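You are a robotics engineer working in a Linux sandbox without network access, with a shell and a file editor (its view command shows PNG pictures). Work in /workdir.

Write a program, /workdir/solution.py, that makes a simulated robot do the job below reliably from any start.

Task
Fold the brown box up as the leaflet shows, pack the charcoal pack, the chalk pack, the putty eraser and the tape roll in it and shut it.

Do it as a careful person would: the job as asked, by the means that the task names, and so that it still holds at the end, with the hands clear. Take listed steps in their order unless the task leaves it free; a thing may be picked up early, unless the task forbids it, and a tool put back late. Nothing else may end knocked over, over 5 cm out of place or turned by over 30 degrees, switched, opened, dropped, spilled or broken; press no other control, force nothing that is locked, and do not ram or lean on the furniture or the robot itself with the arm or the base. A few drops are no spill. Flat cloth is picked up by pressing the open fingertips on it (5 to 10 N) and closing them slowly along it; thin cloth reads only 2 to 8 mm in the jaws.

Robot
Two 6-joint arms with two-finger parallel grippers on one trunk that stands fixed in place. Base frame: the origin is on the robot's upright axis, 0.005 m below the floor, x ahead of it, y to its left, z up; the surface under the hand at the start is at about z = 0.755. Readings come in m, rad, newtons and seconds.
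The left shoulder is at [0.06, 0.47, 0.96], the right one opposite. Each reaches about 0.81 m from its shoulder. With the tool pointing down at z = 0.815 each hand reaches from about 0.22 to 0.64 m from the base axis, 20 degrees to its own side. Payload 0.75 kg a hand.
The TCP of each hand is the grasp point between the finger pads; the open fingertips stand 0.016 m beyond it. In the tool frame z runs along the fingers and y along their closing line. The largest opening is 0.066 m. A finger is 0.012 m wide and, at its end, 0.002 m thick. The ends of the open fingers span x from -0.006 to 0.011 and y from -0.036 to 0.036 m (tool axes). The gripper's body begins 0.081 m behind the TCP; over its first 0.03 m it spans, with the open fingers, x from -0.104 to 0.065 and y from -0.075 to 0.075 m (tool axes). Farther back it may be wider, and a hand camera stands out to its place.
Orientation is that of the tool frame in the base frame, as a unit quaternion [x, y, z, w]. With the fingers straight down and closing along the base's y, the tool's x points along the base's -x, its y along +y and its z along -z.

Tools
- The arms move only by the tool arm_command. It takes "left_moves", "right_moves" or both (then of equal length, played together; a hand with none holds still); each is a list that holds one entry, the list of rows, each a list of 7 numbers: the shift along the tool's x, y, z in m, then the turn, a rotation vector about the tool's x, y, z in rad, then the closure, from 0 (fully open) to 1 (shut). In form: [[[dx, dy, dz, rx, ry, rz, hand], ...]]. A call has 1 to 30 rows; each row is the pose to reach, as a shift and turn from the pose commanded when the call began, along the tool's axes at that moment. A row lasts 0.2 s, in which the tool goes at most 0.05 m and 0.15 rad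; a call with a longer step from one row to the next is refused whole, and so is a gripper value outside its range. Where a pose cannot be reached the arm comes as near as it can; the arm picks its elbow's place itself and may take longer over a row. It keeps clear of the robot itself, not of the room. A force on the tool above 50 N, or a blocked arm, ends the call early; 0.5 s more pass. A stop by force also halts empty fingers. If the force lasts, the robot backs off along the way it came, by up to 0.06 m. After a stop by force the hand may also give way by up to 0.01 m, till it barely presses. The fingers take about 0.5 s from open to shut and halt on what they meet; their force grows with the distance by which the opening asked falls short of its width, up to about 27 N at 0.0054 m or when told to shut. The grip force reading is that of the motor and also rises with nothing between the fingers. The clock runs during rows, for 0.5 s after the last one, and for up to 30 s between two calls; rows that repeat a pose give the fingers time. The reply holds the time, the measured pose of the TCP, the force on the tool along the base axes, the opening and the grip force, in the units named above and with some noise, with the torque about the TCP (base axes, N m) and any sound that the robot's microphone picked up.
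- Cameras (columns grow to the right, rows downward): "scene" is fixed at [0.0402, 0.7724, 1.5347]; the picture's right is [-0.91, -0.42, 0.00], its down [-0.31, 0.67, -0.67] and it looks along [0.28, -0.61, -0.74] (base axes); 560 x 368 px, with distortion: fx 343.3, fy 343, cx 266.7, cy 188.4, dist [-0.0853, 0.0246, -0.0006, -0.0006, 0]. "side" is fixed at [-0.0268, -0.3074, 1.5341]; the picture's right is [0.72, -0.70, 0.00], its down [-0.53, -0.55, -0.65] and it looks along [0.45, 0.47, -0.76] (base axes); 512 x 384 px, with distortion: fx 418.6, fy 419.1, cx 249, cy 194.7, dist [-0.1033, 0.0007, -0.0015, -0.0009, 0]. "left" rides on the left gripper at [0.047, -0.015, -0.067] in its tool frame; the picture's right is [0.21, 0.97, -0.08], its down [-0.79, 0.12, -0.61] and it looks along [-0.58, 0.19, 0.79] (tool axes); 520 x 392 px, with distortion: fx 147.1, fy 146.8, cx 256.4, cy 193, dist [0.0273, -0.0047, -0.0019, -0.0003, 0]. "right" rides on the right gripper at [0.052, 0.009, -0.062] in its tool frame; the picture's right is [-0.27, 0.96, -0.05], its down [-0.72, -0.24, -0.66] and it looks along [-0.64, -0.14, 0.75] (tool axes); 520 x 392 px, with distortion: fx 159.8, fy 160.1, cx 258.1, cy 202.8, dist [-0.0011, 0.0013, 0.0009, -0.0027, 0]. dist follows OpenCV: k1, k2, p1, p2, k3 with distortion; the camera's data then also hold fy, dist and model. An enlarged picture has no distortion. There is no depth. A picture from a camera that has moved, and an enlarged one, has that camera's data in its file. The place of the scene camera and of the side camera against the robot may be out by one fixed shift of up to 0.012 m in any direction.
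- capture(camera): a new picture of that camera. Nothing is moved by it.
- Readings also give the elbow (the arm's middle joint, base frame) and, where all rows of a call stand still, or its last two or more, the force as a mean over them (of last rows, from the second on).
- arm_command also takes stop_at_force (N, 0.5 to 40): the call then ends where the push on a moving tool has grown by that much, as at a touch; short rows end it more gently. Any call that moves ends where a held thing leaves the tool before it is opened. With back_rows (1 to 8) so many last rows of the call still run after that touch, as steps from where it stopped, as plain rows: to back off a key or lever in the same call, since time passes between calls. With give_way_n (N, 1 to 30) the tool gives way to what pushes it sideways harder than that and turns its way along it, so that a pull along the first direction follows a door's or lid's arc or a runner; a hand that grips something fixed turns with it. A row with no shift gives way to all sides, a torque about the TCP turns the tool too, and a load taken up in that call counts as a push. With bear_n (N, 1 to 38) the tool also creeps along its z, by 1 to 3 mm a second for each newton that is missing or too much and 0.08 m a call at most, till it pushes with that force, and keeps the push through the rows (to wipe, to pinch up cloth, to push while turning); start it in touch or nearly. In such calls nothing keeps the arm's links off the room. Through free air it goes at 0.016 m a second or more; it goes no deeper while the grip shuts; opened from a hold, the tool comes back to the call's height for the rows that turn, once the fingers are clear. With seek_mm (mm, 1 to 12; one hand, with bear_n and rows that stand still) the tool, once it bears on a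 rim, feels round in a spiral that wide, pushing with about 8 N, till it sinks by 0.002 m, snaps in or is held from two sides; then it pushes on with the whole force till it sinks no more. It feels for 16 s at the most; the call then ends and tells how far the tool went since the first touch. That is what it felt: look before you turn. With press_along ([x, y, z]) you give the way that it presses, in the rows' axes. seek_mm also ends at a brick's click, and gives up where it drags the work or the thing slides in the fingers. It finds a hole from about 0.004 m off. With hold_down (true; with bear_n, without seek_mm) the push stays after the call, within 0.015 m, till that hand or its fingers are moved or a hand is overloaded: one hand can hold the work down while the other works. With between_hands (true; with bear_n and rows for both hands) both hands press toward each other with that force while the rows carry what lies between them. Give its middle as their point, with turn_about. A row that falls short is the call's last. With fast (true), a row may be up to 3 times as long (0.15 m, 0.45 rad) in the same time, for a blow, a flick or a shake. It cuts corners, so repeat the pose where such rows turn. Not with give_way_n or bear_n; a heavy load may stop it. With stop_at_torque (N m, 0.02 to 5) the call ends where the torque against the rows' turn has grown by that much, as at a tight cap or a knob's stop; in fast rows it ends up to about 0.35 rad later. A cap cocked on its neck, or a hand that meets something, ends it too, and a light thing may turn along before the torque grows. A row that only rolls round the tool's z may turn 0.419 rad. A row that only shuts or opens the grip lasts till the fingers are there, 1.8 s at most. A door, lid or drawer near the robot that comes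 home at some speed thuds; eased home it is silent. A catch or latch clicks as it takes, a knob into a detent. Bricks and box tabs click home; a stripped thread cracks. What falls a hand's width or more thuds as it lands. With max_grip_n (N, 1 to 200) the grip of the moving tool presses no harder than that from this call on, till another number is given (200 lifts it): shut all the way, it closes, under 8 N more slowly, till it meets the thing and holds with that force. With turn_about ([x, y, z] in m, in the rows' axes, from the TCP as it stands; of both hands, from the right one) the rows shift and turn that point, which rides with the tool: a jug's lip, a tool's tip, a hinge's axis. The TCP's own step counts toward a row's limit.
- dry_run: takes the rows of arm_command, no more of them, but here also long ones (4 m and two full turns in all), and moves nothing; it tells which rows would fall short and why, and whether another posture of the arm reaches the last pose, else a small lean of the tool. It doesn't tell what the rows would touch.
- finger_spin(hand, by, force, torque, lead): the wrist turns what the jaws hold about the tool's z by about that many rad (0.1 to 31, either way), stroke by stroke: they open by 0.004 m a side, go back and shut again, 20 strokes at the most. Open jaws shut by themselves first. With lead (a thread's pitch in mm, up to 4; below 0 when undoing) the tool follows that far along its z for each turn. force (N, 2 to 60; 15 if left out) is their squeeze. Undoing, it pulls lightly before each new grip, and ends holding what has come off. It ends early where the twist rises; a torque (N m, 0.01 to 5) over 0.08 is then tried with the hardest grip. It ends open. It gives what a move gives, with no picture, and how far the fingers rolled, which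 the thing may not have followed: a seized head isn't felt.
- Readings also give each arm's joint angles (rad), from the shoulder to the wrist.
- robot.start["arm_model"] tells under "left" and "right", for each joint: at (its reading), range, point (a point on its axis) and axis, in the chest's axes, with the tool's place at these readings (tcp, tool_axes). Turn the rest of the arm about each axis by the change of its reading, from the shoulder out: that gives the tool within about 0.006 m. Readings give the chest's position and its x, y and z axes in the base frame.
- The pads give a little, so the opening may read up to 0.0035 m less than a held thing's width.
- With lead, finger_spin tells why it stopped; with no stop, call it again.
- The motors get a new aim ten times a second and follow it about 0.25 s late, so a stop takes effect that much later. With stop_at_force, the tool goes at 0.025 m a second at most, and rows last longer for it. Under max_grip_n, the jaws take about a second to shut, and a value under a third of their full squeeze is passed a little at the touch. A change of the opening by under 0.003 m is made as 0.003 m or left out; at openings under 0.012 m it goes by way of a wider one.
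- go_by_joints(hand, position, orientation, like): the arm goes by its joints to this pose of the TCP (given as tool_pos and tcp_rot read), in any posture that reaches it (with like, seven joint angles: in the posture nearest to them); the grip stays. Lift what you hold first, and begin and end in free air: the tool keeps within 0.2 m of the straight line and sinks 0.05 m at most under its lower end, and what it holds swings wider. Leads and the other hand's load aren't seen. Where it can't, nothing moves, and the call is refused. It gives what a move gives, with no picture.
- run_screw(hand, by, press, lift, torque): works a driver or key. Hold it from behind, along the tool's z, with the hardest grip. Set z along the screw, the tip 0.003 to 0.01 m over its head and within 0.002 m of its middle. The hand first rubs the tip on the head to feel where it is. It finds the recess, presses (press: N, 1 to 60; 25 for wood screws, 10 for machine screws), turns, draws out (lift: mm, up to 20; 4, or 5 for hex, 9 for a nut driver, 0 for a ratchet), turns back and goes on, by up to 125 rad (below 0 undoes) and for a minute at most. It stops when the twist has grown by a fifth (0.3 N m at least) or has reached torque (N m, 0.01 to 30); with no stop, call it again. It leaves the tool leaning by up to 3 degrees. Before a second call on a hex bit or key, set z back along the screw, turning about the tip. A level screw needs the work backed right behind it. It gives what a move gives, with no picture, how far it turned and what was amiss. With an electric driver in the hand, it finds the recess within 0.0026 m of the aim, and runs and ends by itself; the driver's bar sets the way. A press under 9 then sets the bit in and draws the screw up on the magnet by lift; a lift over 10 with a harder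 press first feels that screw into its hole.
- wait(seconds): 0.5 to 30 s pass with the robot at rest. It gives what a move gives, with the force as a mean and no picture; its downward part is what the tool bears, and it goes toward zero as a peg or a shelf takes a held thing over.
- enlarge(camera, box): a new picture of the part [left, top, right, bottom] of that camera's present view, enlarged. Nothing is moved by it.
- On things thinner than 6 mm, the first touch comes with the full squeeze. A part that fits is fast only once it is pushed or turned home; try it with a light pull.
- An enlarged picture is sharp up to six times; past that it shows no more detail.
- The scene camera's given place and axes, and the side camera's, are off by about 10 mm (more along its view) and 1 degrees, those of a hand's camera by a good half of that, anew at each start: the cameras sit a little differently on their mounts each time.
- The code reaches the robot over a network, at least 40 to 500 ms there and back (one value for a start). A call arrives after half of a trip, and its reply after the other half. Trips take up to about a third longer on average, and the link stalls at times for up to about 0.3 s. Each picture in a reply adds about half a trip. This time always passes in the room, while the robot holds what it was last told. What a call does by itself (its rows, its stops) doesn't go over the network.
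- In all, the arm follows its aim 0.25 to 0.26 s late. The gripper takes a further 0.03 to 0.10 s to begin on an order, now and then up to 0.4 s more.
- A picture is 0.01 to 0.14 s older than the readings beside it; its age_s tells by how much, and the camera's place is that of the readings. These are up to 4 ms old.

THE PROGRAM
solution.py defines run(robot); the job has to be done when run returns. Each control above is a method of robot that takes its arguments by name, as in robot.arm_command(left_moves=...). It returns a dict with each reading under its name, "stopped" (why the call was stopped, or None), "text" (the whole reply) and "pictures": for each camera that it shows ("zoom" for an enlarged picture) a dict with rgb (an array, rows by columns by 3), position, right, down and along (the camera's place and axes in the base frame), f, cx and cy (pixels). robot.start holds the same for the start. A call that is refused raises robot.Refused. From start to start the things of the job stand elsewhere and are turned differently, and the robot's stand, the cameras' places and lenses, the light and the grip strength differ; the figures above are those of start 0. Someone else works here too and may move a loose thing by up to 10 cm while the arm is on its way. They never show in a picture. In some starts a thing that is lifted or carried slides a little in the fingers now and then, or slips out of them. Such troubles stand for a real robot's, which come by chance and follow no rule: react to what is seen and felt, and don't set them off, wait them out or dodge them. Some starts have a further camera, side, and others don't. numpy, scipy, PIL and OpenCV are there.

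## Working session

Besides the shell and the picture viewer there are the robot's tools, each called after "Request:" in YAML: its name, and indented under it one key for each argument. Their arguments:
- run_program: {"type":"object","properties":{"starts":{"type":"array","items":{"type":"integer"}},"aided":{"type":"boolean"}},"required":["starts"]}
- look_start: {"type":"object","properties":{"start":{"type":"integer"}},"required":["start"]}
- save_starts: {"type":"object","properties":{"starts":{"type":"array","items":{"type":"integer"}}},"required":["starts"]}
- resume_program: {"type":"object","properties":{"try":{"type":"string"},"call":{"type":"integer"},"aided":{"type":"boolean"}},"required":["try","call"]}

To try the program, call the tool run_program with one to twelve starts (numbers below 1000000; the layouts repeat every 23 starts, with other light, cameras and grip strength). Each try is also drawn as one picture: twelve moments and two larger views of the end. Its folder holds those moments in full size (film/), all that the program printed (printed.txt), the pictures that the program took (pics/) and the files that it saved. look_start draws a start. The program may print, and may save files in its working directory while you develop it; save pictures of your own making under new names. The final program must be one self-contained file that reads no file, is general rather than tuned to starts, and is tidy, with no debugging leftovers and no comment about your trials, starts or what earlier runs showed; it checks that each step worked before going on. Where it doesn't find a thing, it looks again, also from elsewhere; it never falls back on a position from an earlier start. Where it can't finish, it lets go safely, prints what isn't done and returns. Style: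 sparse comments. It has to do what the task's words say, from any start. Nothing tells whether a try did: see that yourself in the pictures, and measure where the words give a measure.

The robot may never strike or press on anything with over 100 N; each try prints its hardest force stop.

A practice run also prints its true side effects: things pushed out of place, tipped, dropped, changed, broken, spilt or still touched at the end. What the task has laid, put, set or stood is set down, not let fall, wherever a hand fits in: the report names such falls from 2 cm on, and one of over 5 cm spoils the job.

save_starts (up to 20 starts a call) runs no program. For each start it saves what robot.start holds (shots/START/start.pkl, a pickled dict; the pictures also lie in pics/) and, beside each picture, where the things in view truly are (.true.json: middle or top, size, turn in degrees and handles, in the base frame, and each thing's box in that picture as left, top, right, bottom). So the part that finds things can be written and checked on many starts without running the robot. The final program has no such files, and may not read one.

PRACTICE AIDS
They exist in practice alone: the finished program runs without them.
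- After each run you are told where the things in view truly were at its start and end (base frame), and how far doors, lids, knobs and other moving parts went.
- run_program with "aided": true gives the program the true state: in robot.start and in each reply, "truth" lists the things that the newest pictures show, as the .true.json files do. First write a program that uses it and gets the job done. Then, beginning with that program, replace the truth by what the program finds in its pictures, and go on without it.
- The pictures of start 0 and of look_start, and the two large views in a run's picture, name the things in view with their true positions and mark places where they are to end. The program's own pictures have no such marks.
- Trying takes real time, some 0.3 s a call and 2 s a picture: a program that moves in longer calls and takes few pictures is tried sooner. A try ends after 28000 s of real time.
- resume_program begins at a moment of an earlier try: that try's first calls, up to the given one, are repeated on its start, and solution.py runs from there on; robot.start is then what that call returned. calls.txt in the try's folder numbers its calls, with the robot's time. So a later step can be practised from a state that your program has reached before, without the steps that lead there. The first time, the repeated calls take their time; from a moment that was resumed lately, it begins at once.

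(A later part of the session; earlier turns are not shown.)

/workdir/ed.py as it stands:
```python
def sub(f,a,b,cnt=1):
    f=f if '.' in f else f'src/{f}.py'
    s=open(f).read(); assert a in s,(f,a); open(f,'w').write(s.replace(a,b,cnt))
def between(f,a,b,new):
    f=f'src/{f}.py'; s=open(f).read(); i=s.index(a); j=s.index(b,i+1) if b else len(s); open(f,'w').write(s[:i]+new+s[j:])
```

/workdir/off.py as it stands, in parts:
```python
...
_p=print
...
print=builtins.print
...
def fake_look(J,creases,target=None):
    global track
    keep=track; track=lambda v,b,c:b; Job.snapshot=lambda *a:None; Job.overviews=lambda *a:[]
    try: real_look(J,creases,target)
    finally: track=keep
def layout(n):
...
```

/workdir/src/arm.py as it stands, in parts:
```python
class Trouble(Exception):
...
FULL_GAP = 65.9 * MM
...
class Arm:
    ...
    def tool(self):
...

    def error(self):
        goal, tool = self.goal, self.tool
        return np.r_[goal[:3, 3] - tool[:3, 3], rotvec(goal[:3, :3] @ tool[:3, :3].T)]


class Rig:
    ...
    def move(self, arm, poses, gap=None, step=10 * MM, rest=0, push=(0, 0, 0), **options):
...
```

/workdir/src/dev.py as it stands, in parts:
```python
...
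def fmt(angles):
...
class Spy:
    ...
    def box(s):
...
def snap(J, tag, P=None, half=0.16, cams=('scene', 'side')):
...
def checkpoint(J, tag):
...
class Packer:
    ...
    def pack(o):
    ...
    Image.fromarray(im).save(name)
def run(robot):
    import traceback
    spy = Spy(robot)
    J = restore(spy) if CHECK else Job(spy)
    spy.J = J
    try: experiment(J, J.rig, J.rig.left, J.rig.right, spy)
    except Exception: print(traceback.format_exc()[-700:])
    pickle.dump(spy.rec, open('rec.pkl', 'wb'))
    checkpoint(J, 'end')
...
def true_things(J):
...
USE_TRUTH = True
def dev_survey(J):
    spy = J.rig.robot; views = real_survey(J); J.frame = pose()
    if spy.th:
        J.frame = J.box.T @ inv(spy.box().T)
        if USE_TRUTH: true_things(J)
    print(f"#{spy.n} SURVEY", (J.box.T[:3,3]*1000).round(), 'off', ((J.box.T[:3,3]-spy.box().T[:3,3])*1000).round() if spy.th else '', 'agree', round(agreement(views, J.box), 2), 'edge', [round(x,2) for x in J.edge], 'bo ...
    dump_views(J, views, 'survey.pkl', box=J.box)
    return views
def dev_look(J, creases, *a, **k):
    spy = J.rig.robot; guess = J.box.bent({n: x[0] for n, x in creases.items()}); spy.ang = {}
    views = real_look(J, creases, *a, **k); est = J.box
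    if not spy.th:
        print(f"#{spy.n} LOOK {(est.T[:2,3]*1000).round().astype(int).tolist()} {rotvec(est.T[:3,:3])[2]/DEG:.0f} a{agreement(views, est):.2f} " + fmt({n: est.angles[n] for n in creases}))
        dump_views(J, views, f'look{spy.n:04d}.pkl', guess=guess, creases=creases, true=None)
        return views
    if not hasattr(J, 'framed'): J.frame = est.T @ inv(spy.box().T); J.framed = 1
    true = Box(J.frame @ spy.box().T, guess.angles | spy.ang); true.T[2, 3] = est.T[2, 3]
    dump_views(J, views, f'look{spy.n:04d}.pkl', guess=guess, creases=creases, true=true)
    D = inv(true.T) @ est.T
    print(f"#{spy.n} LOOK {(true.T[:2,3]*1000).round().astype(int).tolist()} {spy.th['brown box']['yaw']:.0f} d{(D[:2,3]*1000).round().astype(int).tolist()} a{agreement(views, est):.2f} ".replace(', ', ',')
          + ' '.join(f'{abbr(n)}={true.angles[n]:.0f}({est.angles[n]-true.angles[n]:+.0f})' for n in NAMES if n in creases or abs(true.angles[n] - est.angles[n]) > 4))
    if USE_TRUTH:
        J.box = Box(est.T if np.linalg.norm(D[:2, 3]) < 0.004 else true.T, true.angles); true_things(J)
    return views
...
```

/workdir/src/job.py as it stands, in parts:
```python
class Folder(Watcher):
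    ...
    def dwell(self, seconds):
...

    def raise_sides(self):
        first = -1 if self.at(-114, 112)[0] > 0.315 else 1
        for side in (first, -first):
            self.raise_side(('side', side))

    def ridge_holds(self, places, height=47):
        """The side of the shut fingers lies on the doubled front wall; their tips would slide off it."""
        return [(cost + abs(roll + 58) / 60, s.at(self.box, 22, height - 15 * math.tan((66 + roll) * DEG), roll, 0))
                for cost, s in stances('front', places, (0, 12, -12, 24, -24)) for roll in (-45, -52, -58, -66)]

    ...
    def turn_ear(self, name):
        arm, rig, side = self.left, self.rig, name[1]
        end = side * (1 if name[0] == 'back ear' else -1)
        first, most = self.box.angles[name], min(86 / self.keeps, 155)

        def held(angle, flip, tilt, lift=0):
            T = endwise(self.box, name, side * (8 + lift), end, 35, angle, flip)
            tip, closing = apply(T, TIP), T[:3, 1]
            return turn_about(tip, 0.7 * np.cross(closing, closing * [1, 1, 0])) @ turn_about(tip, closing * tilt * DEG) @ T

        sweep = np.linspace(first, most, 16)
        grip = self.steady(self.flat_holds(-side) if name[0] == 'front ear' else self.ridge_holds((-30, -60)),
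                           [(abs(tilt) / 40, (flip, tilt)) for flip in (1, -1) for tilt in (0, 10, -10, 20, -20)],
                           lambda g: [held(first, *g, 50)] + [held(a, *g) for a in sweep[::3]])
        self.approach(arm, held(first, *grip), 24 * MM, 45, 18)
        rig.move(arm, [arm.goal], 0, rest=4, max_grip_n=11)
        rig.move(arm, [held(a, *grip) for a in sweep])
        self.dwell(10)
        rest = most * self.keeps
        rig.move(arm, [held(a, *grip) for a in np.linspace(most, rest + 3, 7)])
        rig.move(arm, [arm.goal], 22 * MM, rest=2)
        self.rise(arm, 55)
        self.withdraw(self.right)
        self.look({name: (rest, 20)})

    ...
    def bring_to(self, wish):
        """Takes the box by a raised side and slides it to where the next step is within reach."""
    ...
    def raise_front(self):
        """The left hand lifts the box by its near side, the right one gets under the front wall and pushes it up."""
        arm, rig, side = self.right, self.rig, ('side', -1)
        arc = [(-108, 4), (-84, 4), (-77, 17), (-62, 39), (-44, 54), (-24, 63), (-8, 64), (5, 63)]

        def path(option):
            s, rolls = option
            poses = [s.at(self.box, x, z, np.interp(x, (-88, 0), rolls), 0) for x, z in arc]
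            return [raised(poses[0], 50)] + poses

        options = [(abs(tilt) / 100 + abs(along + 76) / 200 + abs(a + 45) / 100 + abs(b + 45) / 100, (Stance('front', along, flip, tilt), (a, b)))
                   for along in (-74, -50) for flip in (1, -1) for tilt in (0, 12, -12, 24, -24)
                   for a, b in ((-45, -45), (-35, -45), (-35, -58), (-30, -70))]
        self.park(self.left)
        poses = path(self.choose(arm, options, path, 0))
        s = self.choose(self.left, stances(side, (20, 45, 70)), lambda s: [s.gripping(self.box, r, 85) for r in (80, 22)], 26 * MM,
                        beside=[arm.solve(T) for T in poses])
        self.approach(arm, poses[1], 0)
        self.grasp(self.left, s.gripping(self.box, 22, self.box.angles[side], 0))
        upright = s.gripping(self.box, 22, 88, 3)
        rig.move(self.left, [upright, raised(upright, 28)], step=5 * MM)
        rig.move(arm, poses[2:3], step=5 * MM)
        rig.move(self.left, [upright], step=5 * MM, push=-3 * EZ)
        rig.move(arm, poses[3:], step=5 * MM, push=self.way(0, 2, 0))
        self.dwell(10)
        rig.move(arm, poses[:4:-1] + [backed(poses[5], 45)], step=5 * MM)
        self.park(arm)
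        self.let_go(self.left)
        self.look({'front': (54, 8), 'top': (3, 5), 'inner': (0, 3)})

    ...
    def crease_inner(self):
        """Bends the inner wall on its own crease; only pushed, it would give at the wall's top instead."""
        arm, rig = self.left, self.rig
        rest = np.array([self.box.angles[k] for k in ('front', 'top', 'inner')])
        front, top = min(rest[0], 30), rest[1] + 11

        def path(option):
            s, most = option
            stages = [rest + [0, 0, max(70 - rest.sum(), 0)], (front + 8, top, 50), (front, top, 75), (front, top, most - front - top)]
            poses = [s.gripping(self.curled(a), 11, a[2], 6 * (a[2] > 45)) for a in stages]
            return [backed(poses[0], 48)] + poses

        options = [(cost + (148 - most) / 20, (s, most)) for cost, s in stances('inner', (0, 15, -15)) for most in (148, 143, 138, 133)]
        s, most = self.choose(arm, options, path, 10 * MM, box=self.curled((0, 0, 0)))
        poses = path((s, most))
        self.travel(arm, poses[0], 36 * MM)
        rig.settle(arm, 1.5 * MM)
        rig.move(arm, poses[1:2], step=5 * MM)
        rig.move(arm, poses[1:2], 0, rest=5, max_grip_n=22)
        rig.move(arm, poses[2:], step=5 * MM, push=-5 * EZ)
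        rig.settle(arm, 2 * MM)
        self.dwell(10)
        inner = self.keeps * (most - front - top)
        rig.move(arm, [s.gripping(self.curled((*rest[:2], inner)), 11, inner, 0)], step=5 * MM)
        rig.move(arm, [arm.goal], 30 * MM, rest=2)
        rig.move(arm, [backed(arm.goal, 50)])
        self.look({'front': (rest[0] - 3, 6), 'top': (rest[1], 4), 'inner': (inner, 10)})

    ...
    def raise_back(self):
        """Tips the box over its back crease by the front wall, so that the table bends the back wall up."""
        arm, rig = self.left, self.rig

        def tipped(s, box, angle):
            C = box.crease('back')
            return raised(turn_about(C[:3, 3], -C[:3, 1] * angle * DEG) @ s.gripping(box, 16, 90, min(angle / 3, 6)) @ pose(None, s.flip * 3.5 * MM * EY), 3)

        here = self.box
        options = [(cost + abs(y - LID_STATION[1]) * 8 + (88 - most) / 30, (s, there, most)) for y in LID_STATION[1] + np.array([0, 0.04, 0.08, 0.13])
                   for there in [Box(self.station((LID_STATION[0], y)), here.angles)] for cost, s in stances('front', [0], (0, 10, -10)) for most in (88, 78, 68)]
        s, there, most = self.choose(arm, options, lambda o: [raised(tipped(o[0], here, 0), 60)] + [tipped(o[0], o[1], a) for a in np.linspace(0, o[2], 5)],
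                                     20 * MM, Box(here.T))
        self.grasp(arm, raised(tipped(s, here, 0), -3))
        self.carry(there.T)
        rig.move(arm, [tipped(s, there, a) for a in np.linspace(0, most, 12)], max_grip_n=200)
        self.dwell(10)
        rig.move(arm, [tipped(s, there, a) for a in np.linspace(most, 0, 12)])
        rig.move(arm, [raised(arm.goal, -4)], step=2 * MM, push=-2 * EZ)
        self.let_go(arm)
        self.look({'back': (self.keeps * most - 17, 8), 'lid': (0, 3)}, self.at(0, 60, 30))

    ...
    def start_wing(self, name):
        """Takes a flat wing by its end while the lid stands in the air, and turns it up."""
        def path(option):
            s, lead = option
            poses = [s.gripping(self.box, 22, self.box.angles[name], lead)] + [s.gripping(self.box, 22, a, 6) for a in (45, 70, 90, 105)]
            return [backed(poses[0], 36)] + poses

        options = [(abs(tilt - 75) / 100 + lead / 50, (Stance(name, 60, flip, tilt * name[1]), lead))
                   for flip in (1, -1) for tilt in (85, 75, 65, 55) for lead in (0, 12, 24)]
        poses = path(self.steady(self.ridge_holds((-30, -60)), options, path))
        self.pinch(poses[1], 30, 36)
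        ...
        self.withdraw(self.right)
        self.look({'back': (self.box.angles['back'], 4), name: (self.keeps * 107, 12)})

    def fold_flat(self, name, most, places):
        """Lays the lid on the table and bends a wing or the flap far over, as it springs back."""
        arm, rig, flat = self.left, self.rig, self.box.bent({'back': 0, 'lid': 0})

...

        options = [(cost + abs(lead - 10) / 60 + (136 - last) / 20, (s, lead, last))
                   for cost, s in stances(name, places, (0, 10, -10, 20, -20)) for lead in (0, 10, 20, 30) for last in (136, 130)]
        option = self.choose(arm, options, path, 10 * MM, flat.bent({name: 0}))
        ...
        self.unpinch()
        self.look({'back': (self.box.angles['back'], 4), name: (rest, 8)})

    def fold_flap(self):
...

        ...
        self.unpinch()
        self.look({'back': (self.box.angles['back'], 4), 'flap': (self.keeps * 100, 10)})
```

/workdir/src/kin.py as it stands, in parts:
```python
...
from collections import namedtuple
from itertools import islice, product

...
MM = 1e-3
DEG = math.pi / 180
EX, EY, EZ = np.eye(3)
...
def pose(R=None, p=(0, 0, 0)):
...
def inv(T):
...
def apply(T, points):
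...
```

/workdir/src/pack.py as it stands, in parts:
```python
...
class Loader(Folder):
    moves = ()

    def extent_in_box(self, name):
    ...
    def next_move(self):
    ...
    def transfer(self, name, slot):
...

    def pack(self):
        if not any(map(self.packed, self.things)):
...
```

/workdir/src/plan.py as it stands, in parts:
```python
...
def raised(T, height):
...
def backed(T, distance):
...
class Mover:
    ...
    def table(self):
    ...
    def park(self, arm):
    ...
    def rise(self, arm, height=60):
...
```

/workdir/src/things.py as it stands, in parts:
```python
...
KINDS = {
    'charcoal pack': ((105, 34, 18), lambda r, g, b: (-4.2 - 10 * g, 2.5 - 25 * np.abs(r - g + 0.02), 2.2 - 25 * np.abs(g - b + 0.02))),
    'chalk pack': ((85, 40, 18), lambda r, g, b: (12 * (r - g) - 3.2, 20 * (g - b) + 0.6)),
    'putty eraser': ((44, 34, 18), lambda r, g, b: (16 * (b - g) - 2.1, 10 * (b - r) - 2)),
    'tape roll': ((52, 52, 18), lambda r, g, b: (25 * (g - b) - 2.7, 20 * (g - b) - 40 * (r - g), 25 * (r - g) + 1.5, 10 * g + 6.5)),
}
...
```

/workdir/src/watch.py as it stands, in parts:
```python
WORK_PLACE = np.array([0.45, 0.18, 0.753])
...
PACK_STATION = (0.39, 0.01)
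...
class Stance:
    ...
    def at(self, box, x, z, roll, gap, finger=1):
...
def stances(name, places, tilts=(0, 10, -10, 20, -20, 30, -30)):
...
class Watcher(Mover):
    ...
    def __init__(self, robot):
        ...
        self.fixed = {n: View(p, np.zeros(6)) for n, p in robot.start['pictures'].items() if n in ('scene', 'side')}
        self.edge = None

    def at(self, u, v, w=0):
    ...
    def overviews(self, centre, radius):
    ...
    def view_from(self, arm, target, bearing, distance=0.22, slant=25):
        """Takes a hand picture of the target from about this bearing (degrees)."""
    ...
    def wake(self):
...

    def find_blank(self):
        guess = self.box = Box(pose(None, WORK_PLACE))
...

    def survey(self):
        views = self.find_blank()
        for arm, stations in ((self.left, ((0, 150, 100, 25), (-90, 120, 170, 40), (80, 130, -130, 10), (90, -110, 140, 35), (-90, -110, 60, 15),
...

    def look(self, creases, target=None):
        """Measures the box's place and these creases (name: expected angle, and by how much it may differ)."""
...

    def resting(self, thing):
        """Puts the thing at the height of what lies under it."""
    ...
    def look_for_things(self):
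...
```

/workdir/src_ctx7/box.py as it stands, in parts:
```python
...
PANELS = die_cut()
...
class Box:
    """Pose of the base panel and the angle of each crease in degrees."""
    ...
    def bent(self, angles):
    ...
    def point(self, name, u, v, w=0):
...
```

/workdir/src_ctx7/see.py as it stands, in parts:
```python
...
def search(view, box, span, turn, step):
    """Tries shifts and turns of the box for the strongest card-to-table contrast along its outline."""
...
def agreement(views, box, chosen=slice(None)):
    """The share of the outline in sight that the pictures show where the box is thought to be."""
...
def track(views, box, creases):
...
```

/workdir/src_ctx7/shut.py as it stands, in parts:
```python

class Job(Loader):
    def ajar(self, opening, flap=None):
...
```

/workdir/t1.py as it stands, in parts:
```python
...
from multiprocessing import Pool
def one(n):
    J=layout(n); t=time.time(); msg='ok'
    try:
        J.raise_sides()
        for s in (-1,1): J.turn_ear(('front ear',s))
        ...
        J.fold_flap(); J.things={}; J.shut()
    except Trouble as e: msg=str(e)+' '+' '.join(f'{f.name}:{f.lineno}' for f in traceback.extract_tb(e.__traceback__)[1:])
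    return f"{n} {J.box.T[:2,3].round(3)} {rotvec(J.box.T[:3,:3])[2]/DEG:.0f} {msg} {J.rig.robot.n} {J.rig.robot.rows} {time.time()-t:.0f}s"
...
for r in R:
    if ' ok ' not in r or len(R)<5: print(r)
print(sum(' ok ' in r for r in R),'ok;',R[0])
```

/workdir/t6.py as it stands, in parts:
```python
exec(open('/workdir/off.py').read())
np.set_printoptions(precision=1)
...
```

```bash
cd /workdir && PYTHONPATH=. python3 - <<'E'
from ed import *
between('watch','    def find_blank','    def survey','''    def find_box(self):
        """Looks for the box all over the table."""
        guess = self.box = Box(pose(None, [*WORK_PLACE[:2], self.box.T[2, 3]]), self.box.angles)
        self.park(self.right)
        for bearing, shift in ((180, 0), (120, 0.12), (200, -0.12)):
            views = [self.view_from(self.left, WORK_PLACE + (0.06 + shift) * EY, bearing, 0.42, 15)] + self.overviews(WORK_PLACE, 0.55)
            scores, boxes = zip(*[search(v, guess, (0.17, 0.28), 60 * DEG, 14 * MM) for v in views])
            if max(scores) > 0.55:
                self.box = boxes[0 if scores[0] > 0.55 else np.argmax(scores)]
                return views
        raise Trouble('the box is not to be seen')

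''')
sub('watch','views = self.find_blank()','views = self.find_box()')
sub('watch','''        self.edge = None
''','''        self.box, self.edge = Box(pose(None, WORK_PLACE)), None
''')
between('watch','    def look(self','    def resting','''    def look(self, creases, panels=None):
        """Measures the box's place and these creases (name: expected angle, and by how much it may differ)."""
        expected, spreads = ({k: pair[i] for k, pair in creases.items()} for i in (0, 1))
        for bearings, enough in (((215, 125), 0.66), ((170, 80, 250), 0.6), ((215, 125), 0.5)):
            guess = self.box = self.box.bent(expected)
            target = np.mean([guess.point(k, *PANELS[k][3].mean(0) / MM) for k in panels or creases or ['base']], 0)
            views = [self.view_from(self.left, target, bearing) for bearing in bearings] + self.overviews(self.at(0, 50, 30), 0.28)
            self.box = track(views, guess, spreads)
            share = agreement(views, self.box)
            if share > enough and np.linalg.norm((self.box.T - guess.T)[:3, 3]) < 0.05:
                return views
            if share < 0.5:
                self.find_box()
        raise Trouble('the box does not look as it should')

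    def confirm(self, name, least, creases, panels=None):
        self.look(creases, panels)
        if self.box.angles[name] < least:
            raise Trouble('a fold springs back too far')

''')
sub('job',"self.look({name: (rest, 20)})","self.confirm(name, 76, {name: (rest, 20)})")
sub('job',"self.look({'front': (54, 8), 'top': (3, 5), 'inner': (0, 3)})","self.confirm('front', 43, {'front': (52, 10), 'top': (5, 5), 'inner': (1, 3)})")
sub('job',"self.look({'front': (rest[0] - 3, 6), 'top': (rest[1], 4), 'inner': (inner, 10)})","self.confirm('inner', 44, {'front': (rest[0] - 2, 5), 'top': (rest[1], 3), 'inner': (inner, 12)})")
sub('job',"self.look({'back': (self.keeps * most - 17, 8), 'lid': (0, 3)}, self.at(0, 60, 30))","self.confirm('back', 14, {'back': (self.keeps * most - 20, 9), 'lid': (0, 3)}, ['base', 'back'])")
sub('job',"self.look({'back': (self.box.angles['back'], 4), name: (self.keeps * 107, 12)})","self.confirm(name, 40, {'back': (self.box.angles['back'], 4), name: (self.keeps * 107, 14)})")
sub('job',"self.look({'back': (self.box.angles['back'], 4), name: (rest, 8)})","self.confirm(name, 86, {'back': (self.box.angles['back'], 4), name: (rest, 8)})")
sub('job',"self.look({'back': (self.box.angles['back'], 4), 'flap': (self.keeps * 100, 10)})","self.confirm('flap', 46, {'back': (self.box.angles['back'], 4), 'flap': (self.keeps * 100, 12)})")
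between('job','    def raise_sides','    def ridge_holds','')
sub('arm','''    def error(self):''','''    def relax(self):
        """Takes the present posture for the aim."""
        self.aim = self.q + self.offsets
        self.trim, self.preload, self.push = np.zeros(6), np.zeros(6), np.zeros(3)

    def error(self):''')
sub('shut','class Job(Loader):','class Closer(Loader):')
E
cat > src/main.py <<'E'


class Job(Closer):
    def steps(self):
        """Each step of the leaflet: its name, how it is done, and the creases that it leaves in doubt if it fails."""
        yield 'finding the box', self.survey, None
        first = -1 if self.at(-114, 112)[0] > 0.315 else 1
        for name in (('side', first), ('side', -first)):
            yield 'raising the sides', partial(self.raise_side, name), {name: 25}
        for name in (('front ear', -1), ('front ear', 1)):
            yield 'turning the front ears in', partial(self.turn_ear, name), {name: 35}
        yield 'raising the front wall', self.raise_front, {'front': 20, 'top': 5}
        yield 'folding the inner wall over', self.crease_inner, {'front': 8, 'top': 5, 'inner': 25}
        yield 'locking the front wall', self.lock_front, {'front': 8, 'top': 12, 'inner': 12}
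        for name in (('back ear', -1), ('back ear', 1)):
            yield 'turning the back ears in', partial(self.turn_ear, name), {name: 35}
        yield 'raising the back wall', self.raise_back, {'back': 14}
        for step, name in product((self.start_wing, self.fold_wing), (('wing', -1), ('wing', 1))):
            yield 'folding the lid wings in', partial(step, name), {'back': 5, name: 25}
        yield 'folding the flap in', self.fold_flap, {'back': 5, 'flap': 25}
        for count in range(1, len(KINDS) + 1):
            yield 'packing the things', partial(self.pack, count), {}
        yield 'shutting the lid', self.shut, {'back': 15, 'lid': 20, 'flap': 12}

    def set_down(self, arm):
        while arm.opening > 10 * MM and arm.error()[2] > -6 * MM and apply(arm.goal, arm.load)[:, 2].min() > self.table:
            self.rise(arm, -6)
        arm.load = np.zeros((0, 3))

    def stand_back(self):
        for arm in (self.right, self.left):
            arm.relax()
            if arm.tool[2, 3] > self.table + 0.28:
                continue
            with suppress(Trouble):
                if len(arm.load):
                    self.set_down(arm)
                self.rig.move(arm, [arm.goal], min(arm.opening + 16 * MM, FULL_GAP) if arm.opening > 1 * MM else 0, rest=3, max_grip_n=22)
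                self.rig.move(arm, [backed(raised(arm.goal, 8), 45)], step=5 * MM)
            with suppress(Trouble):
                arm.relax()
                self.rise(arm, 40)
            arm.relax()
        self.park(self.right)
        self.park(self.left)

    def persist(self, step, doubts, tries=4):
        for attempt in range(tries):
            try:
                if attempt:
                    self.stand_back()
                if attempt and doubts is not None:
                    self.look({name: (self.box.angles[name], spread) for name, spread in doubts.items()})
                return step()
            except Trouble:
                if attempt == tries - 1:
                    raise


def run(robot):
    job, task = Job(robot), 'starting'
    try:
        job.wake()
        for task, step, doubts in job.steps():
            job.persist(step, doubts)
    except (Trouble, robot.Refused) as trouble:
        print(f'Not done: {task} and the steps after it ({trouble}).')
    with suppress(Trouble, robot.Refused):
        job.stand_back()
E
echo main >> src/ORDER
PYTHONPATH=. python3 - <<'E'
from ed import *
sub('kin','from itertools','from contextlib import suppress\nfrom functools import partial\nfrom itertools')
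sub('job','''    def fold_flat(self, name, most, places):
        """Lays the lid on the table and bends a wing or the flap far over, as it springs back."""''','''    def fold_wing(self, name, most=162):
        """Lays the lid on the table and bends a wing far over, as it springs back."""''')
sub('job','stances(name, places, (0, 10, -10, 20, -20))','stances(name, (20, 50, -10), (0, 10, -10, 20, -20))')
between('pack','    def pack(self',None,'''    def pack(self, count):
        """Goes on until so many of the things lie in the box."""
        if not any(map(self.packed, self.things)):
            self.bring_to(PACK_STATION)
        for _ in range(5):
            if not self.fresh:
                self.look_for_things()
            self.fresh = sum(map(self.packed, self.things)) >= count
            if self.fresh:
                return
            self.far_limit = max(self.far_limit, *[t.T[0, 3] + 0.05 for t in self.things.values()])
            self.transfer(*self.next_move())
        raise Trouble('the things do not stay in the box')
''')
sub('pack','    moves = ()\n','    moves, fresh = (), False\n')
sub('dev','''def run(robot):
    import traceback''','''def flow(J, first=0, last=99, tries=3):
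    import traceback
    if first == 0: J.wake()
    for i, (task, step, doubts) in enumerate(J.steps()):
        if not first <= i <= last: continue
        def f():
            try: step()
            except Trouble as e:
                print(f'#{J.rig.robot.n} TROUBLE {i} {e} @', ' '.join(f'{x.name}:{x.lineno}' for x in traceback.extract_tb(e.__traceback__)[1:4])); raise
        J.persist(f, doubts, tries)
        if isinstance(J.rig.robot, Spy): checkpoint(J, f'{i:02d}')
def run(robot):
    import traceback''')
sub('dev',"except Exception: print(traceback.format_exc()[-700:])","except Trouble as e: print('#END GAVE UP', e)\n    except Exception: print('#END CRASH', traceback.format_exc()[-700:])")
sub('dev',"true.angles); true_things(J)","true.angles)")
sub('dev',"        if USE_TRUTH: true_things(J)\n","")
sub('dev',"J.frame = pose()\n    if spy.th:\n        J.frame = J.box.T @ inv(spy.box().T)\n","J.frame = getattr(J, 'frame', pose())\n")
sub('dev',"[round(x,2) for x in J.edge]","np.round(J.edge,2).tolist()")
E
cat > src/e3.py <<'E'
def experiment(J,rig,L,R,spy):
    flow(J); J.stand_back()
    J.dwell(20); snap(J,'end',J.at(0,0,50),0.16,('scene',)); print('#END',fmt(spy.ang))
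E
python3 - <<'E'
s=open('/workdir/t1.py').read()
a=s.index('        J.raise_sides()'); b=s.index('    except Trouble')
s=s[:a]+"        flow(J,1,15,1); J.things={}; flow(J,20,20,1)\n"+s[b:]
s=s.replace("def one(n):","print=lambda *a:None\ndef one(n):").replace(" print(r)"," _p(r)").replace("print(sum","_p(sum")
open('/workdir/t1.py','w').write(s)
s=open('/workdir/off.py').read()
s=s.replace("global track\n    keep=track;","global track,agreement\n    ag=agreement; agreement=lambda *a:1; keep=track;").replace("finally: track=keep","finally: track=keep; agreement=ag")
open('/workdir/off.py','w').write(s)
E
OMP_NUM_THREADS=1 python3 t1.py 0 17 && python3 build.py src/e3.py
```

```text
0 [0.395 0.115] 0 ok 348 3448 6s
17 [0.4   0.265] -5 the hands are in each other's way flow:104 persist:1970 f:101 lock_front:1536 choose_both:999 165 1580 4s
1 ok; 0 [0.395 0.115] 0 ok 348 3448 6s
```

Request:
run_program:
  starts: [1,3,5,6]
  aided: true

```text
start 1: the program ran to its end; ended at 981 s after 432 calls; force stops 0; side effects: none; picture: runs/058_start1/film.png
truly, at the start (base frame, m): brown box middle [0.39, 0.204, 0.743], turned -23.0 degrees; charcoal pack middle [0.594, -0.037, 0.758], turned -93.0 degrees; brown box inside top [0.391, 0.206, 0.745], turned -23.0 degrees; chalk pack middle [0.522, -0.057, 0.758], turned -110.0 degrees; putty eraser middle [0.447, -0.047, 0.759], turned 168.0 degrees; tape roll middle [0.366, -0.045, 0.759], turned 157.0 degrees; narrow green board middle [0.483, -0.052, 0.746], turned -82.0 degrees; red drape middle [0.463, -0.298, 0.76], its own corners [[0.43, -0.287, 0.742], [0.393, -0.362, 0.759], [0.545, -0.347, 0.742], [0.474, -0.208, 0.742]], 28% lying open; brown box left side middle [0.285, 0.249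, 0.743], turned to 0.0 degrees (shut 90.0, open 0.0); brown box right front ear middle [0.447, 0.048, 0.743], turned to -0.0 degrees (shut 90.0, open 0.0); brown box inner wall middle [0.323, 0.047, 0.743], turned to 0.0 degrees (shut 90.0, open 0.0); brown box back wall middle [0.437, 0.314, 0.743], turned to -0.0 degrees (shut 90.0, open 0.0); brown box left back ear middle [0.332, 0.358, 0.743], turned to 0.0 degrees (shut 90.0, open 0.0); brown box front wall middle [0.344, 0.095, 0.743], turned to -0.0 degrees (shut 90.0, open 0.0); brown box left front ear middle [0.238, 0.137, 0.743], turned to -0.0 degrees (shut 90.0, open 0.0); brown box wall top middle [0.333, 0.071, 0.743], turned to 0.0 degrees (shut 90.0, open 0.0)
truly, at the end (base frame, m): brown box middle [0.408, 0.244, 0.743], turned 0.0 degrees; charcoal pack middle [0.594, -0.037, 0.758], turned -93.0 degrees; brown box inside top [0.408, 0.245, 0.745], turned 0.0 degrees; chalk pack middle [0.522, -0.058, 0.758], turned -110.0 degrees; putty eraser middle [0.447, -0.047, 0.759], turned 168.0 degrees; tape roll middle [0.366, -0.046, 0.759], turned 157.0 degrees; brown box left side middle [0.311, 0.244, 0.765], turned to 76.1 degrees (shut 90.0, open 0.0); brown box left back ear middle [0.311, 0.363, 0.765], turned to -1.1 degrees (shut 90.0, open 0.0); brown box left front ear middle [0.338, 0.15, 0.772], turned to 87.8 degrees (shut 90.0, open 0.0); brown box inner wall middle [0.408, 0.137, 0.797], turned to 74.8 degrees (shut 90.0, open 0.0); brown box back wall middle [0.409, 0.363, 0.743], turned to -0.0 degrees (shut 90.0, open 0.0); red drape middle [0.463, -0.298, 0.76], its own corners [[0.43, -0.287, 0.742], [0.393, -0.362, 0.759], [0.545, -0.347, 0.742], [0.474, -0.208, 0.742]],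 28% lying open; brown box wall top middle [0.407, 0.119, 0.782], turned to 21.3 degrees (shut 90.0, open 0.0); brown box left lid wing middle [0.305, 0.48, 0.743], turned to 0.1 degrees (shut 90.0, open 0.0); brown box front wall middle [0.407, 0.133, 0.761], turned to 52.7 degrees (shut 90.0, open 0.0); brown box right side middle [0.503, 0.243, 0.766], turned to 81.6 degrees (shut 90.0, open 0.0)
truly, parts that move: brown box left side turns from 90 (shut) to 0 (open) degrees: 0 at the start, 0 to 128 on the way, 76.1 at the end; brown box right front ear turns from 90 (shut) to 0 (open) degrees: -0 at the start, -4 to 145.8 on the way, 86.3 at the end; brown box inner wall turns from 90 (shut) to 0 (open) degrees: 0 at the start, 0 to 125.9 on the way, 74.8 at the end; brown box back wall turns from 90 (shut) to 0 (open) degrees: -0 at the start, -1.9 to 0.2 on the way, -0 at the end; brown box left back ear turns from 90 (shut) to 0 (open) degrees: 0 at the start, -1.3 to 0.1 on the way, -1.1 at the end; brown box front wall turns from 90 (shut) to 0 (open) degrees: -0 at the start, -2.5 to 91.5 on the way, 52.7 at the end; brown box left front ear turns from 90 (shut) to 0 (open) degrees: -0 at the start, -1.2 to 147.1 on the way, 87.8 at the end; brown box wall top turns from 90 (shut) to 0 (open) degrees: 0 at the start, -0.1 to 40.7 on the way, 21.3 at the end

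start 3: the program ran to its end; ended at 1673 s after 834 calls; force stops 0; side effects: none; picture: runs/058_start3/film.png
truly, at the start (base frame, m): brown box middle [0.51, 0.186, 0.755], turned -5.0 degrees; charcoal pack middle [0.556, -0.102, 0.769], turned -97.0 degrees; brown box inside top [0.511, 0.187, 0.756], turned -5.0 degrees; chalk pack middle [0.482, -0.124, 0.77], turned -99.0 degrees; putty eraser middle [0.417, -0.101, 0.769], turned -161.0 degrees; tape roll middle [0.329, -0.13, 0.77], turned 32.0 degrees; narrow green board middle [0.458, -0.114, 0.757], turned -83.0 degrees; red drape middle [0.437, -0.332, 0.772], its own corners [[0.405, -0.315, 0.754], [0.357, -0.383, 0.77], [0.509, -0.391, 0.754], [0.461, -0.243, 0.754]], 29% lying open; brown box inner wall middle [0.495, 0.016, 0.755], turned to 0.0 degrees (shut 90.0, open 0.0); brown box wall top middle [0.497, 0.041, 0.755], turned to -0.0 degrees (shut 90.0, open 0.0); brown box left front ear middle [0.386, 0.075, 0.755], turned to -0.0 degrees (shut 90.0, open 0.0); brown box front wall middle [0.5, 0.067, 0.755], turned to -0.0 degrees (shut 90.0, open 0.0); wooden tray middle [0.634, -0.342, 0.765], turned -92.0 degrees; brown box left side middle [0.397, 0.196, 0.755], turned to 0.0 degrees (shut 90.0, open 0.0); brown box right front ear middle [0.613, 0.054, 0.755], turned to -0.0 degrees (shut 90.0, open 0.0); brown box left back ear middle [0.408, 0.314, 0.755], turned to 0.0 degrees (shut 90.0, open 0.0)
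truly, at the end (base frame, m): brown box middle [0.392, 0.159, 0.755], turned 20.0 degrees; charcoal pack middle [0.556, -0.102, 0.769], turned -97.0 degrees; brown box inside top [0.392, 0.161, 0.756], turned 20.0 degrees; chalk pack middle [0.482, -0.124, 0.77], turned -99.0 degrees; putty eraser middle [0.417, -0.101, 0.769], turned -161.0 degrees; tape roll middle [0.329, -0.13, 0.77], turned 32.0 degrees; brown box right side middle [0.499, 0.199, 0.755], turned to 0.0 degrees (shut 90.0, open 0.0); brown box right back ear middle [0.458, 0.31, 0.755], turned to 0.0 degrees (shut 90.0, open 0.0); brown box back wall middle [0.351, 0.271, 0.755], turned to 0.0 degrees (shut 90.0, open 0.0); brown box right front ear middle [0.541, 0.084, 0.755], turned to 0.2 degrees (shut 90.0, open 0.0); brown box front wall middle [0.434, 0.047, 0.755], turned to -0.0 degrees (shut 90.0, open 0.0); brown box left side middle [0.303, 0.126, 0.777], turned to 79.9 degrees (shut 90.0, open 0.0); brown box wall top middle [0.443, 0.023, 0.755], turned to -0.0 degrees (shut 90.0, open 0.0); brown box right lid wing middle [0.408, 0.417, 0.755], turned to 0.1 degrees (shut 90.0, open 0.0); brown box left back ear middle [0.261, 0.237, 0.777], turned to -1.0 degrees (shut 90.0, open 0.0); brown box inner wall middle [0.451, -0.001, 0.755], turned to 0.0 degrees (shut 90.0, open 0.0)
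truly, parts that move: brown box inner wall turns from 90 (shut) to 0 (open) degrees: 0 at the start, 0 to 0 on the way, 0 at the end; brown box wall top turns from 90 (shut) to 0 (open) degrees: -0 at the start, -0 to -0 on the way, -0 at the end; brown box left front ear turns from 90 (shut) to 0 (open) degrees: -0 at the start, -3.3 to -0 on the way, -1 at the end; brown box front wall turns from 90 (shut) to 0 (open) degrees: -0 at the start, -0 to 0.2 on the way, -0 at the end; brown box left side turns from 90 (shut) to 0 (open) degrees: 0 at the start, -0.1 to 137.1 on the way, 79.9 at the end; brown box right front ear turns from 90 (shut) to 0 (open) degrees: -0 at the start, -0 to 0.2 on the way, 0.2 at the end; brown box left back ear turns from 90 (shut) to 0 (open) degrees: 0 at the start, -3.4 to 0 on the way, -1 at the end; brown box back wall turns from 90 (shut) to 0 (open) degrees: -0 at the start, -0.3 to -0 on the way, 0 at the end

start 5: the program ran to its end; ended at 1664 s after 750 calls; force stops 0; side effects: none; picture: runs/058_start5/film.png
truly, at the start (base frame, m): brown box middle [0.502, 0.254, 0.755], turned 35.0 degrees; charcoal pack middle [0.599, -0.048, 0.771], turned 79.0 degrees; brown box inside top [0.501, 0.255, 0.756], turned 35.0 degrees; chalk pack middle [0.53, -0.05, 0.77], turned 90.0 degrees; putty eraser middle [0.454, -0.052, 0.77], turned -117.0 degrees; tape roll middle [0.346, -0.064, 0.771], turned 122.0 degrees; brown box left side middle [0.408, 0.188, 0.755], turned to 0.0 degrees (shut 90.0, open 0.0); brown box left back ear middle [0.34, 0.285, 0.755], turned to 0.0 degrees (shut 90.0, open 0.0); brown box left front ear middle [0.479, 0.089, 0.755], turned to -0.0 degrees (shut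 90.0, open 0.0); half bush middle [0.636, -0.643, 0.761], turned -66.0 degrees; brown box back wall middle [0.433, 0.351, 0.755], turned to -0.0 degrees (shut 90.0, open 0.0); brown box left lid wing middle [0.28, 0.386, 0.755], turned to 0.0 degrees (shut 90.0, open 0.0); brown box front wall middle [0.571, 0.157, 0.755], turned to -0.0 degrees (shut 90.0, open 0.0); brown box wall top middle [0.586, 0.136, 0.755], turned to 0.0 degrees (shut 90.0, open 0.0); narrow green board middle [0.479, -0.069, 0.757], turned -80.0 degrees; brown box inner wall middle [0.6, 0.115, 0.755], turned to 0.0 degrees (shut 90.0, open 0.0)
truly, at the end (base frame, m): brown box middle [0.392, 0.09, 0.755], turned 11.0 degrees; charcoal pack middle [0.407, 0.124, 0.765], turned 55.0 degrees; brown box inside top [0.392, 0.091, 0.756], turned 11.0 degrees; chalk pack middle [0.427, 0.064, 0.765], turned 54.0 degrees; putty eraser middle [0.348, 0.035, 0.764], turned -78.0 degrees; tape roll middle [0.337, 0.138, 0.766], turned 4.0 degrees; brown box left back ear middle [0.309, 0.169, 0.777], turned to 89.4 degrees (shut 90.0, open 0.0); brown box back wall middle [0.374, 0.186, 0.777], turned to 87.3 degrees (shut 90.0, open 0.0); brown box right back ear middle [0.44, 0.194, 0.777], turned to 89.3 degrees (shut 90.0, open 0.0); brown box lid middle [0.391, 0.097, 0.799], turned to 93.4 degrees (shut 90.0, open 0.0); brown box left lid wing middle [0.307, 0.078, 0.781], turned to 95.5 degrees (shut 90.0, open 0.0); brown box left side middle [0.302, 0.073, 0.777], turned to 89.2 degrees (shut 90.0, open 0.0); red drape middle [0.508, -0.287, 0.772], its own corners [[0.474, -0.277, 0.754], [0.439, -0.352, 0.77], [0.59, -0.333, 0.754], [0.517, -0.196, 0.754]], 28% lying open; brown box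 right lid wing middle [0.475, 0.11, 0.781], turned to 96.6 degrees (shut 90.0, open 0.0); brown box right side middle [0.482, 0.107, 0.777], turned to 89.2 degrees (shut 90.0, open 0.0); brown box left front ear middle [0.347, -0.014, 0.778], turned to 89.6 degrees (shut 90.0, open 0.0)
truly, parts that move: brown box left side turns from 90 (shut) to 0 (open) degrees: 0 at the start, -0.3 to 136.9 on the way, 89.2 at the end; brown box left back ear turns from 90 (shut) to 0 (open) degrees: 0 at the start, -3.7 to 145.3 on the way, 89.4 at the end; brown box left front ear turns from 90 (shut) to 0 (open) degrees: -0 at the start, -3.5 to 146.2 on the way, 89.6 at the end; brown box back wall turns from 90 (shut) to 0 (open) degrees: -0 at the start, -1.4 to 90.5 on the way, 87.3 at the end; brown box left lid wing turns from 90 (shut) to 0 (open) degrees: 0 at the start, 0 to 161.9 on the way, 95.5 at the end; brown box front wall turns from 90 (shut) to 0 (open) degrees: -0 at the start, -2.7 to 90.6 on the way, 89.5 at the end; brown box wall top turns from 90 (shut) to 0 (open) degrees: 0 at the start, -0.1 to 90.4 on the way, 79.2 at the end; brown box inner wall turns from 90 (shut) to 0 (open) degrees: 0 at the start, 0 to 124.2 on the way, 99.7 at the end

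start 6: the program ran to its end; ended at 1115 s after 557 calls; force stops 0; side effects: none; picture: runs/058_start6/film.png
truly, at the start (base frame, m): brown box middle [0.417, 0.099, 0.752], turned 24.0 degrees; charcoal pack middle [0.599, -0.155, 0.767], turned 78.0 degrees; brown box inside top [0.416, 0.101, 0.754], turned 24.0 degrees; chalk pack middle [0.49, -0.16, 0.768], turned 119.0 degrees; putty eraser middle [0.409, -0.18, 0.768], turned 42.0 degrees; tape roll middle [0.334, -0.19, 0.768], turned -109.0 degrees; brown box left side middle [0.313, 0.053, 0.752], turned to 0.0 degrees (shut 90.0, open 0.0); brown box left back ear middle [0.265, 0.161, 0.752], turned to 0.0 degrees (shut 90.0, open 0.0); brown box back wall middle [0.368, 0.208, 0.752], turned to -0.0 degrees (shut 90.0, open 0.0); brown box left front ear middle [0.363, -0.059, 0.752], turned to -0.0 degrees (shut 90.0, open 0.0); brown box front wall middle [0.466, -0.01, 0.752], turned to -0.0 degrees (shut 90.0, open 0.0); brown box right side middle [0.521, 0.146, 0.752], turned to 0.0 degrees (shut 90.0, open 0.0); brown box left lid wing middle [0.225, 0.272, 0.752], turned to 0.0 degrees (shut 90.0, open 0.0); brown box right back ear middle [0.472, 0.254, 0.752], turned to 0.0 degrees (shut 90.0, open 0.0); brown box lid middle [0.322, 0.312, 0.752], turned to -0.0 degrees (shut 90.0, open 0.0); brown box wall top middle [0.476, -0.033, 0.752], turned to -0.0 degrees (shut 90.0, open 0.0)
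truly, at the end (base frame, m): brown box middle [0.393, 0.336, 0.753], turned 3.0 degrees; charcoal pack middle [0.599, -0.155, 0.767], turned 78.0 degrees; brown box inside top [0.393, 0.338, 0.754], turned 3.0 degrees; chalk pack middle [0.49, -0.16, 0.768], turned 119.0 degrees; putty eraser middle [0.409, -0.18, 0.768], turned 42.0 degrees; tape roll middle [0.334, -0.19, 0.768], turned -109.0 degrees; brown box inner wall middle [0.4, 0.22, 0.812], turned to 68.6 degrees (shut 90.0, open 0.0); brown box wall top middle [0.4, 0.21, 0.791], turned to 1.5 degrees (shut 90.0, open 0.0); brown box front wall middle [0.4, 0.226, 0.77], turned to 52.0 degrees (shut 90.0, open 0.0); brown box left front ear middle [0.332, 0.238, 0.779], turned to 86.2 degrees (shut 90.0, open 0.0); brown box right front ear middle [0.465, 0.246, 0.779], turned to 87.3 degrees (shut 90.0, open 0.0); brown box left side middle [0.298, 0.331, 0.775], turned to 81.3 degrees (shut 90.0, open 0.0); brown box right side middle [0.488, 0.342, 0.775], turned to 81.2 degrees (shut 90.0, open 0.0); brown box left back ear middle [0.291, 0.449, 0.775], turned to -1.0 degrees (shut 90.0, open 0.0); brown box back wall middle [0.386, 0.455, 0.753], turned to 0.0 degrees (shut 90.0, open 0.0); brown box right back ear middle [0.482, 0.46, 0.775], turned to -1.0 degrees (shut 90.0, open 0.0)
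truly, parts that move: brown box left side turns from 90 (shut) to 0 (open) degrees: 0 at the start, -0.3 to 136.9 on the way, 81.3 at the end; brown box left back ear turns from 90 (shut) to 0 (open) degrees: 0 at the start, -3.4 to 0.2 on the way, -1 at the end; brown box back wall turns from 90 (shut) to 0 (open) degrees: -0 at the start, -1.1 to 0.5 on the way, 0 at the end; brown box left front ear turns from 90 (shut) to 0 (open) degrees: -0 at the start, -3.3 to 144.8 on the way, 86.2 at the end; brown box front wall turns from 90 (shut) to 0 (open) degrees: -0 at the start, -1.3 to 90.7 on the way, 52 at the end; brown box right side turns from 90 (shut) to 0 (open) degrees: 0 at the start, 0 to 136.8 on the way, 81.2 at the end; brown box left lid wing turns from 90 (shut) to 0 (open) degrees: 0 at the start, 0 to 0.5 on the way, 0.5 at the end; brown box right back ear turns from 90 (shut) to 0 (open) degrees: 0 at the start, -3.6 to 0.2 on the way, -1 at the end
```

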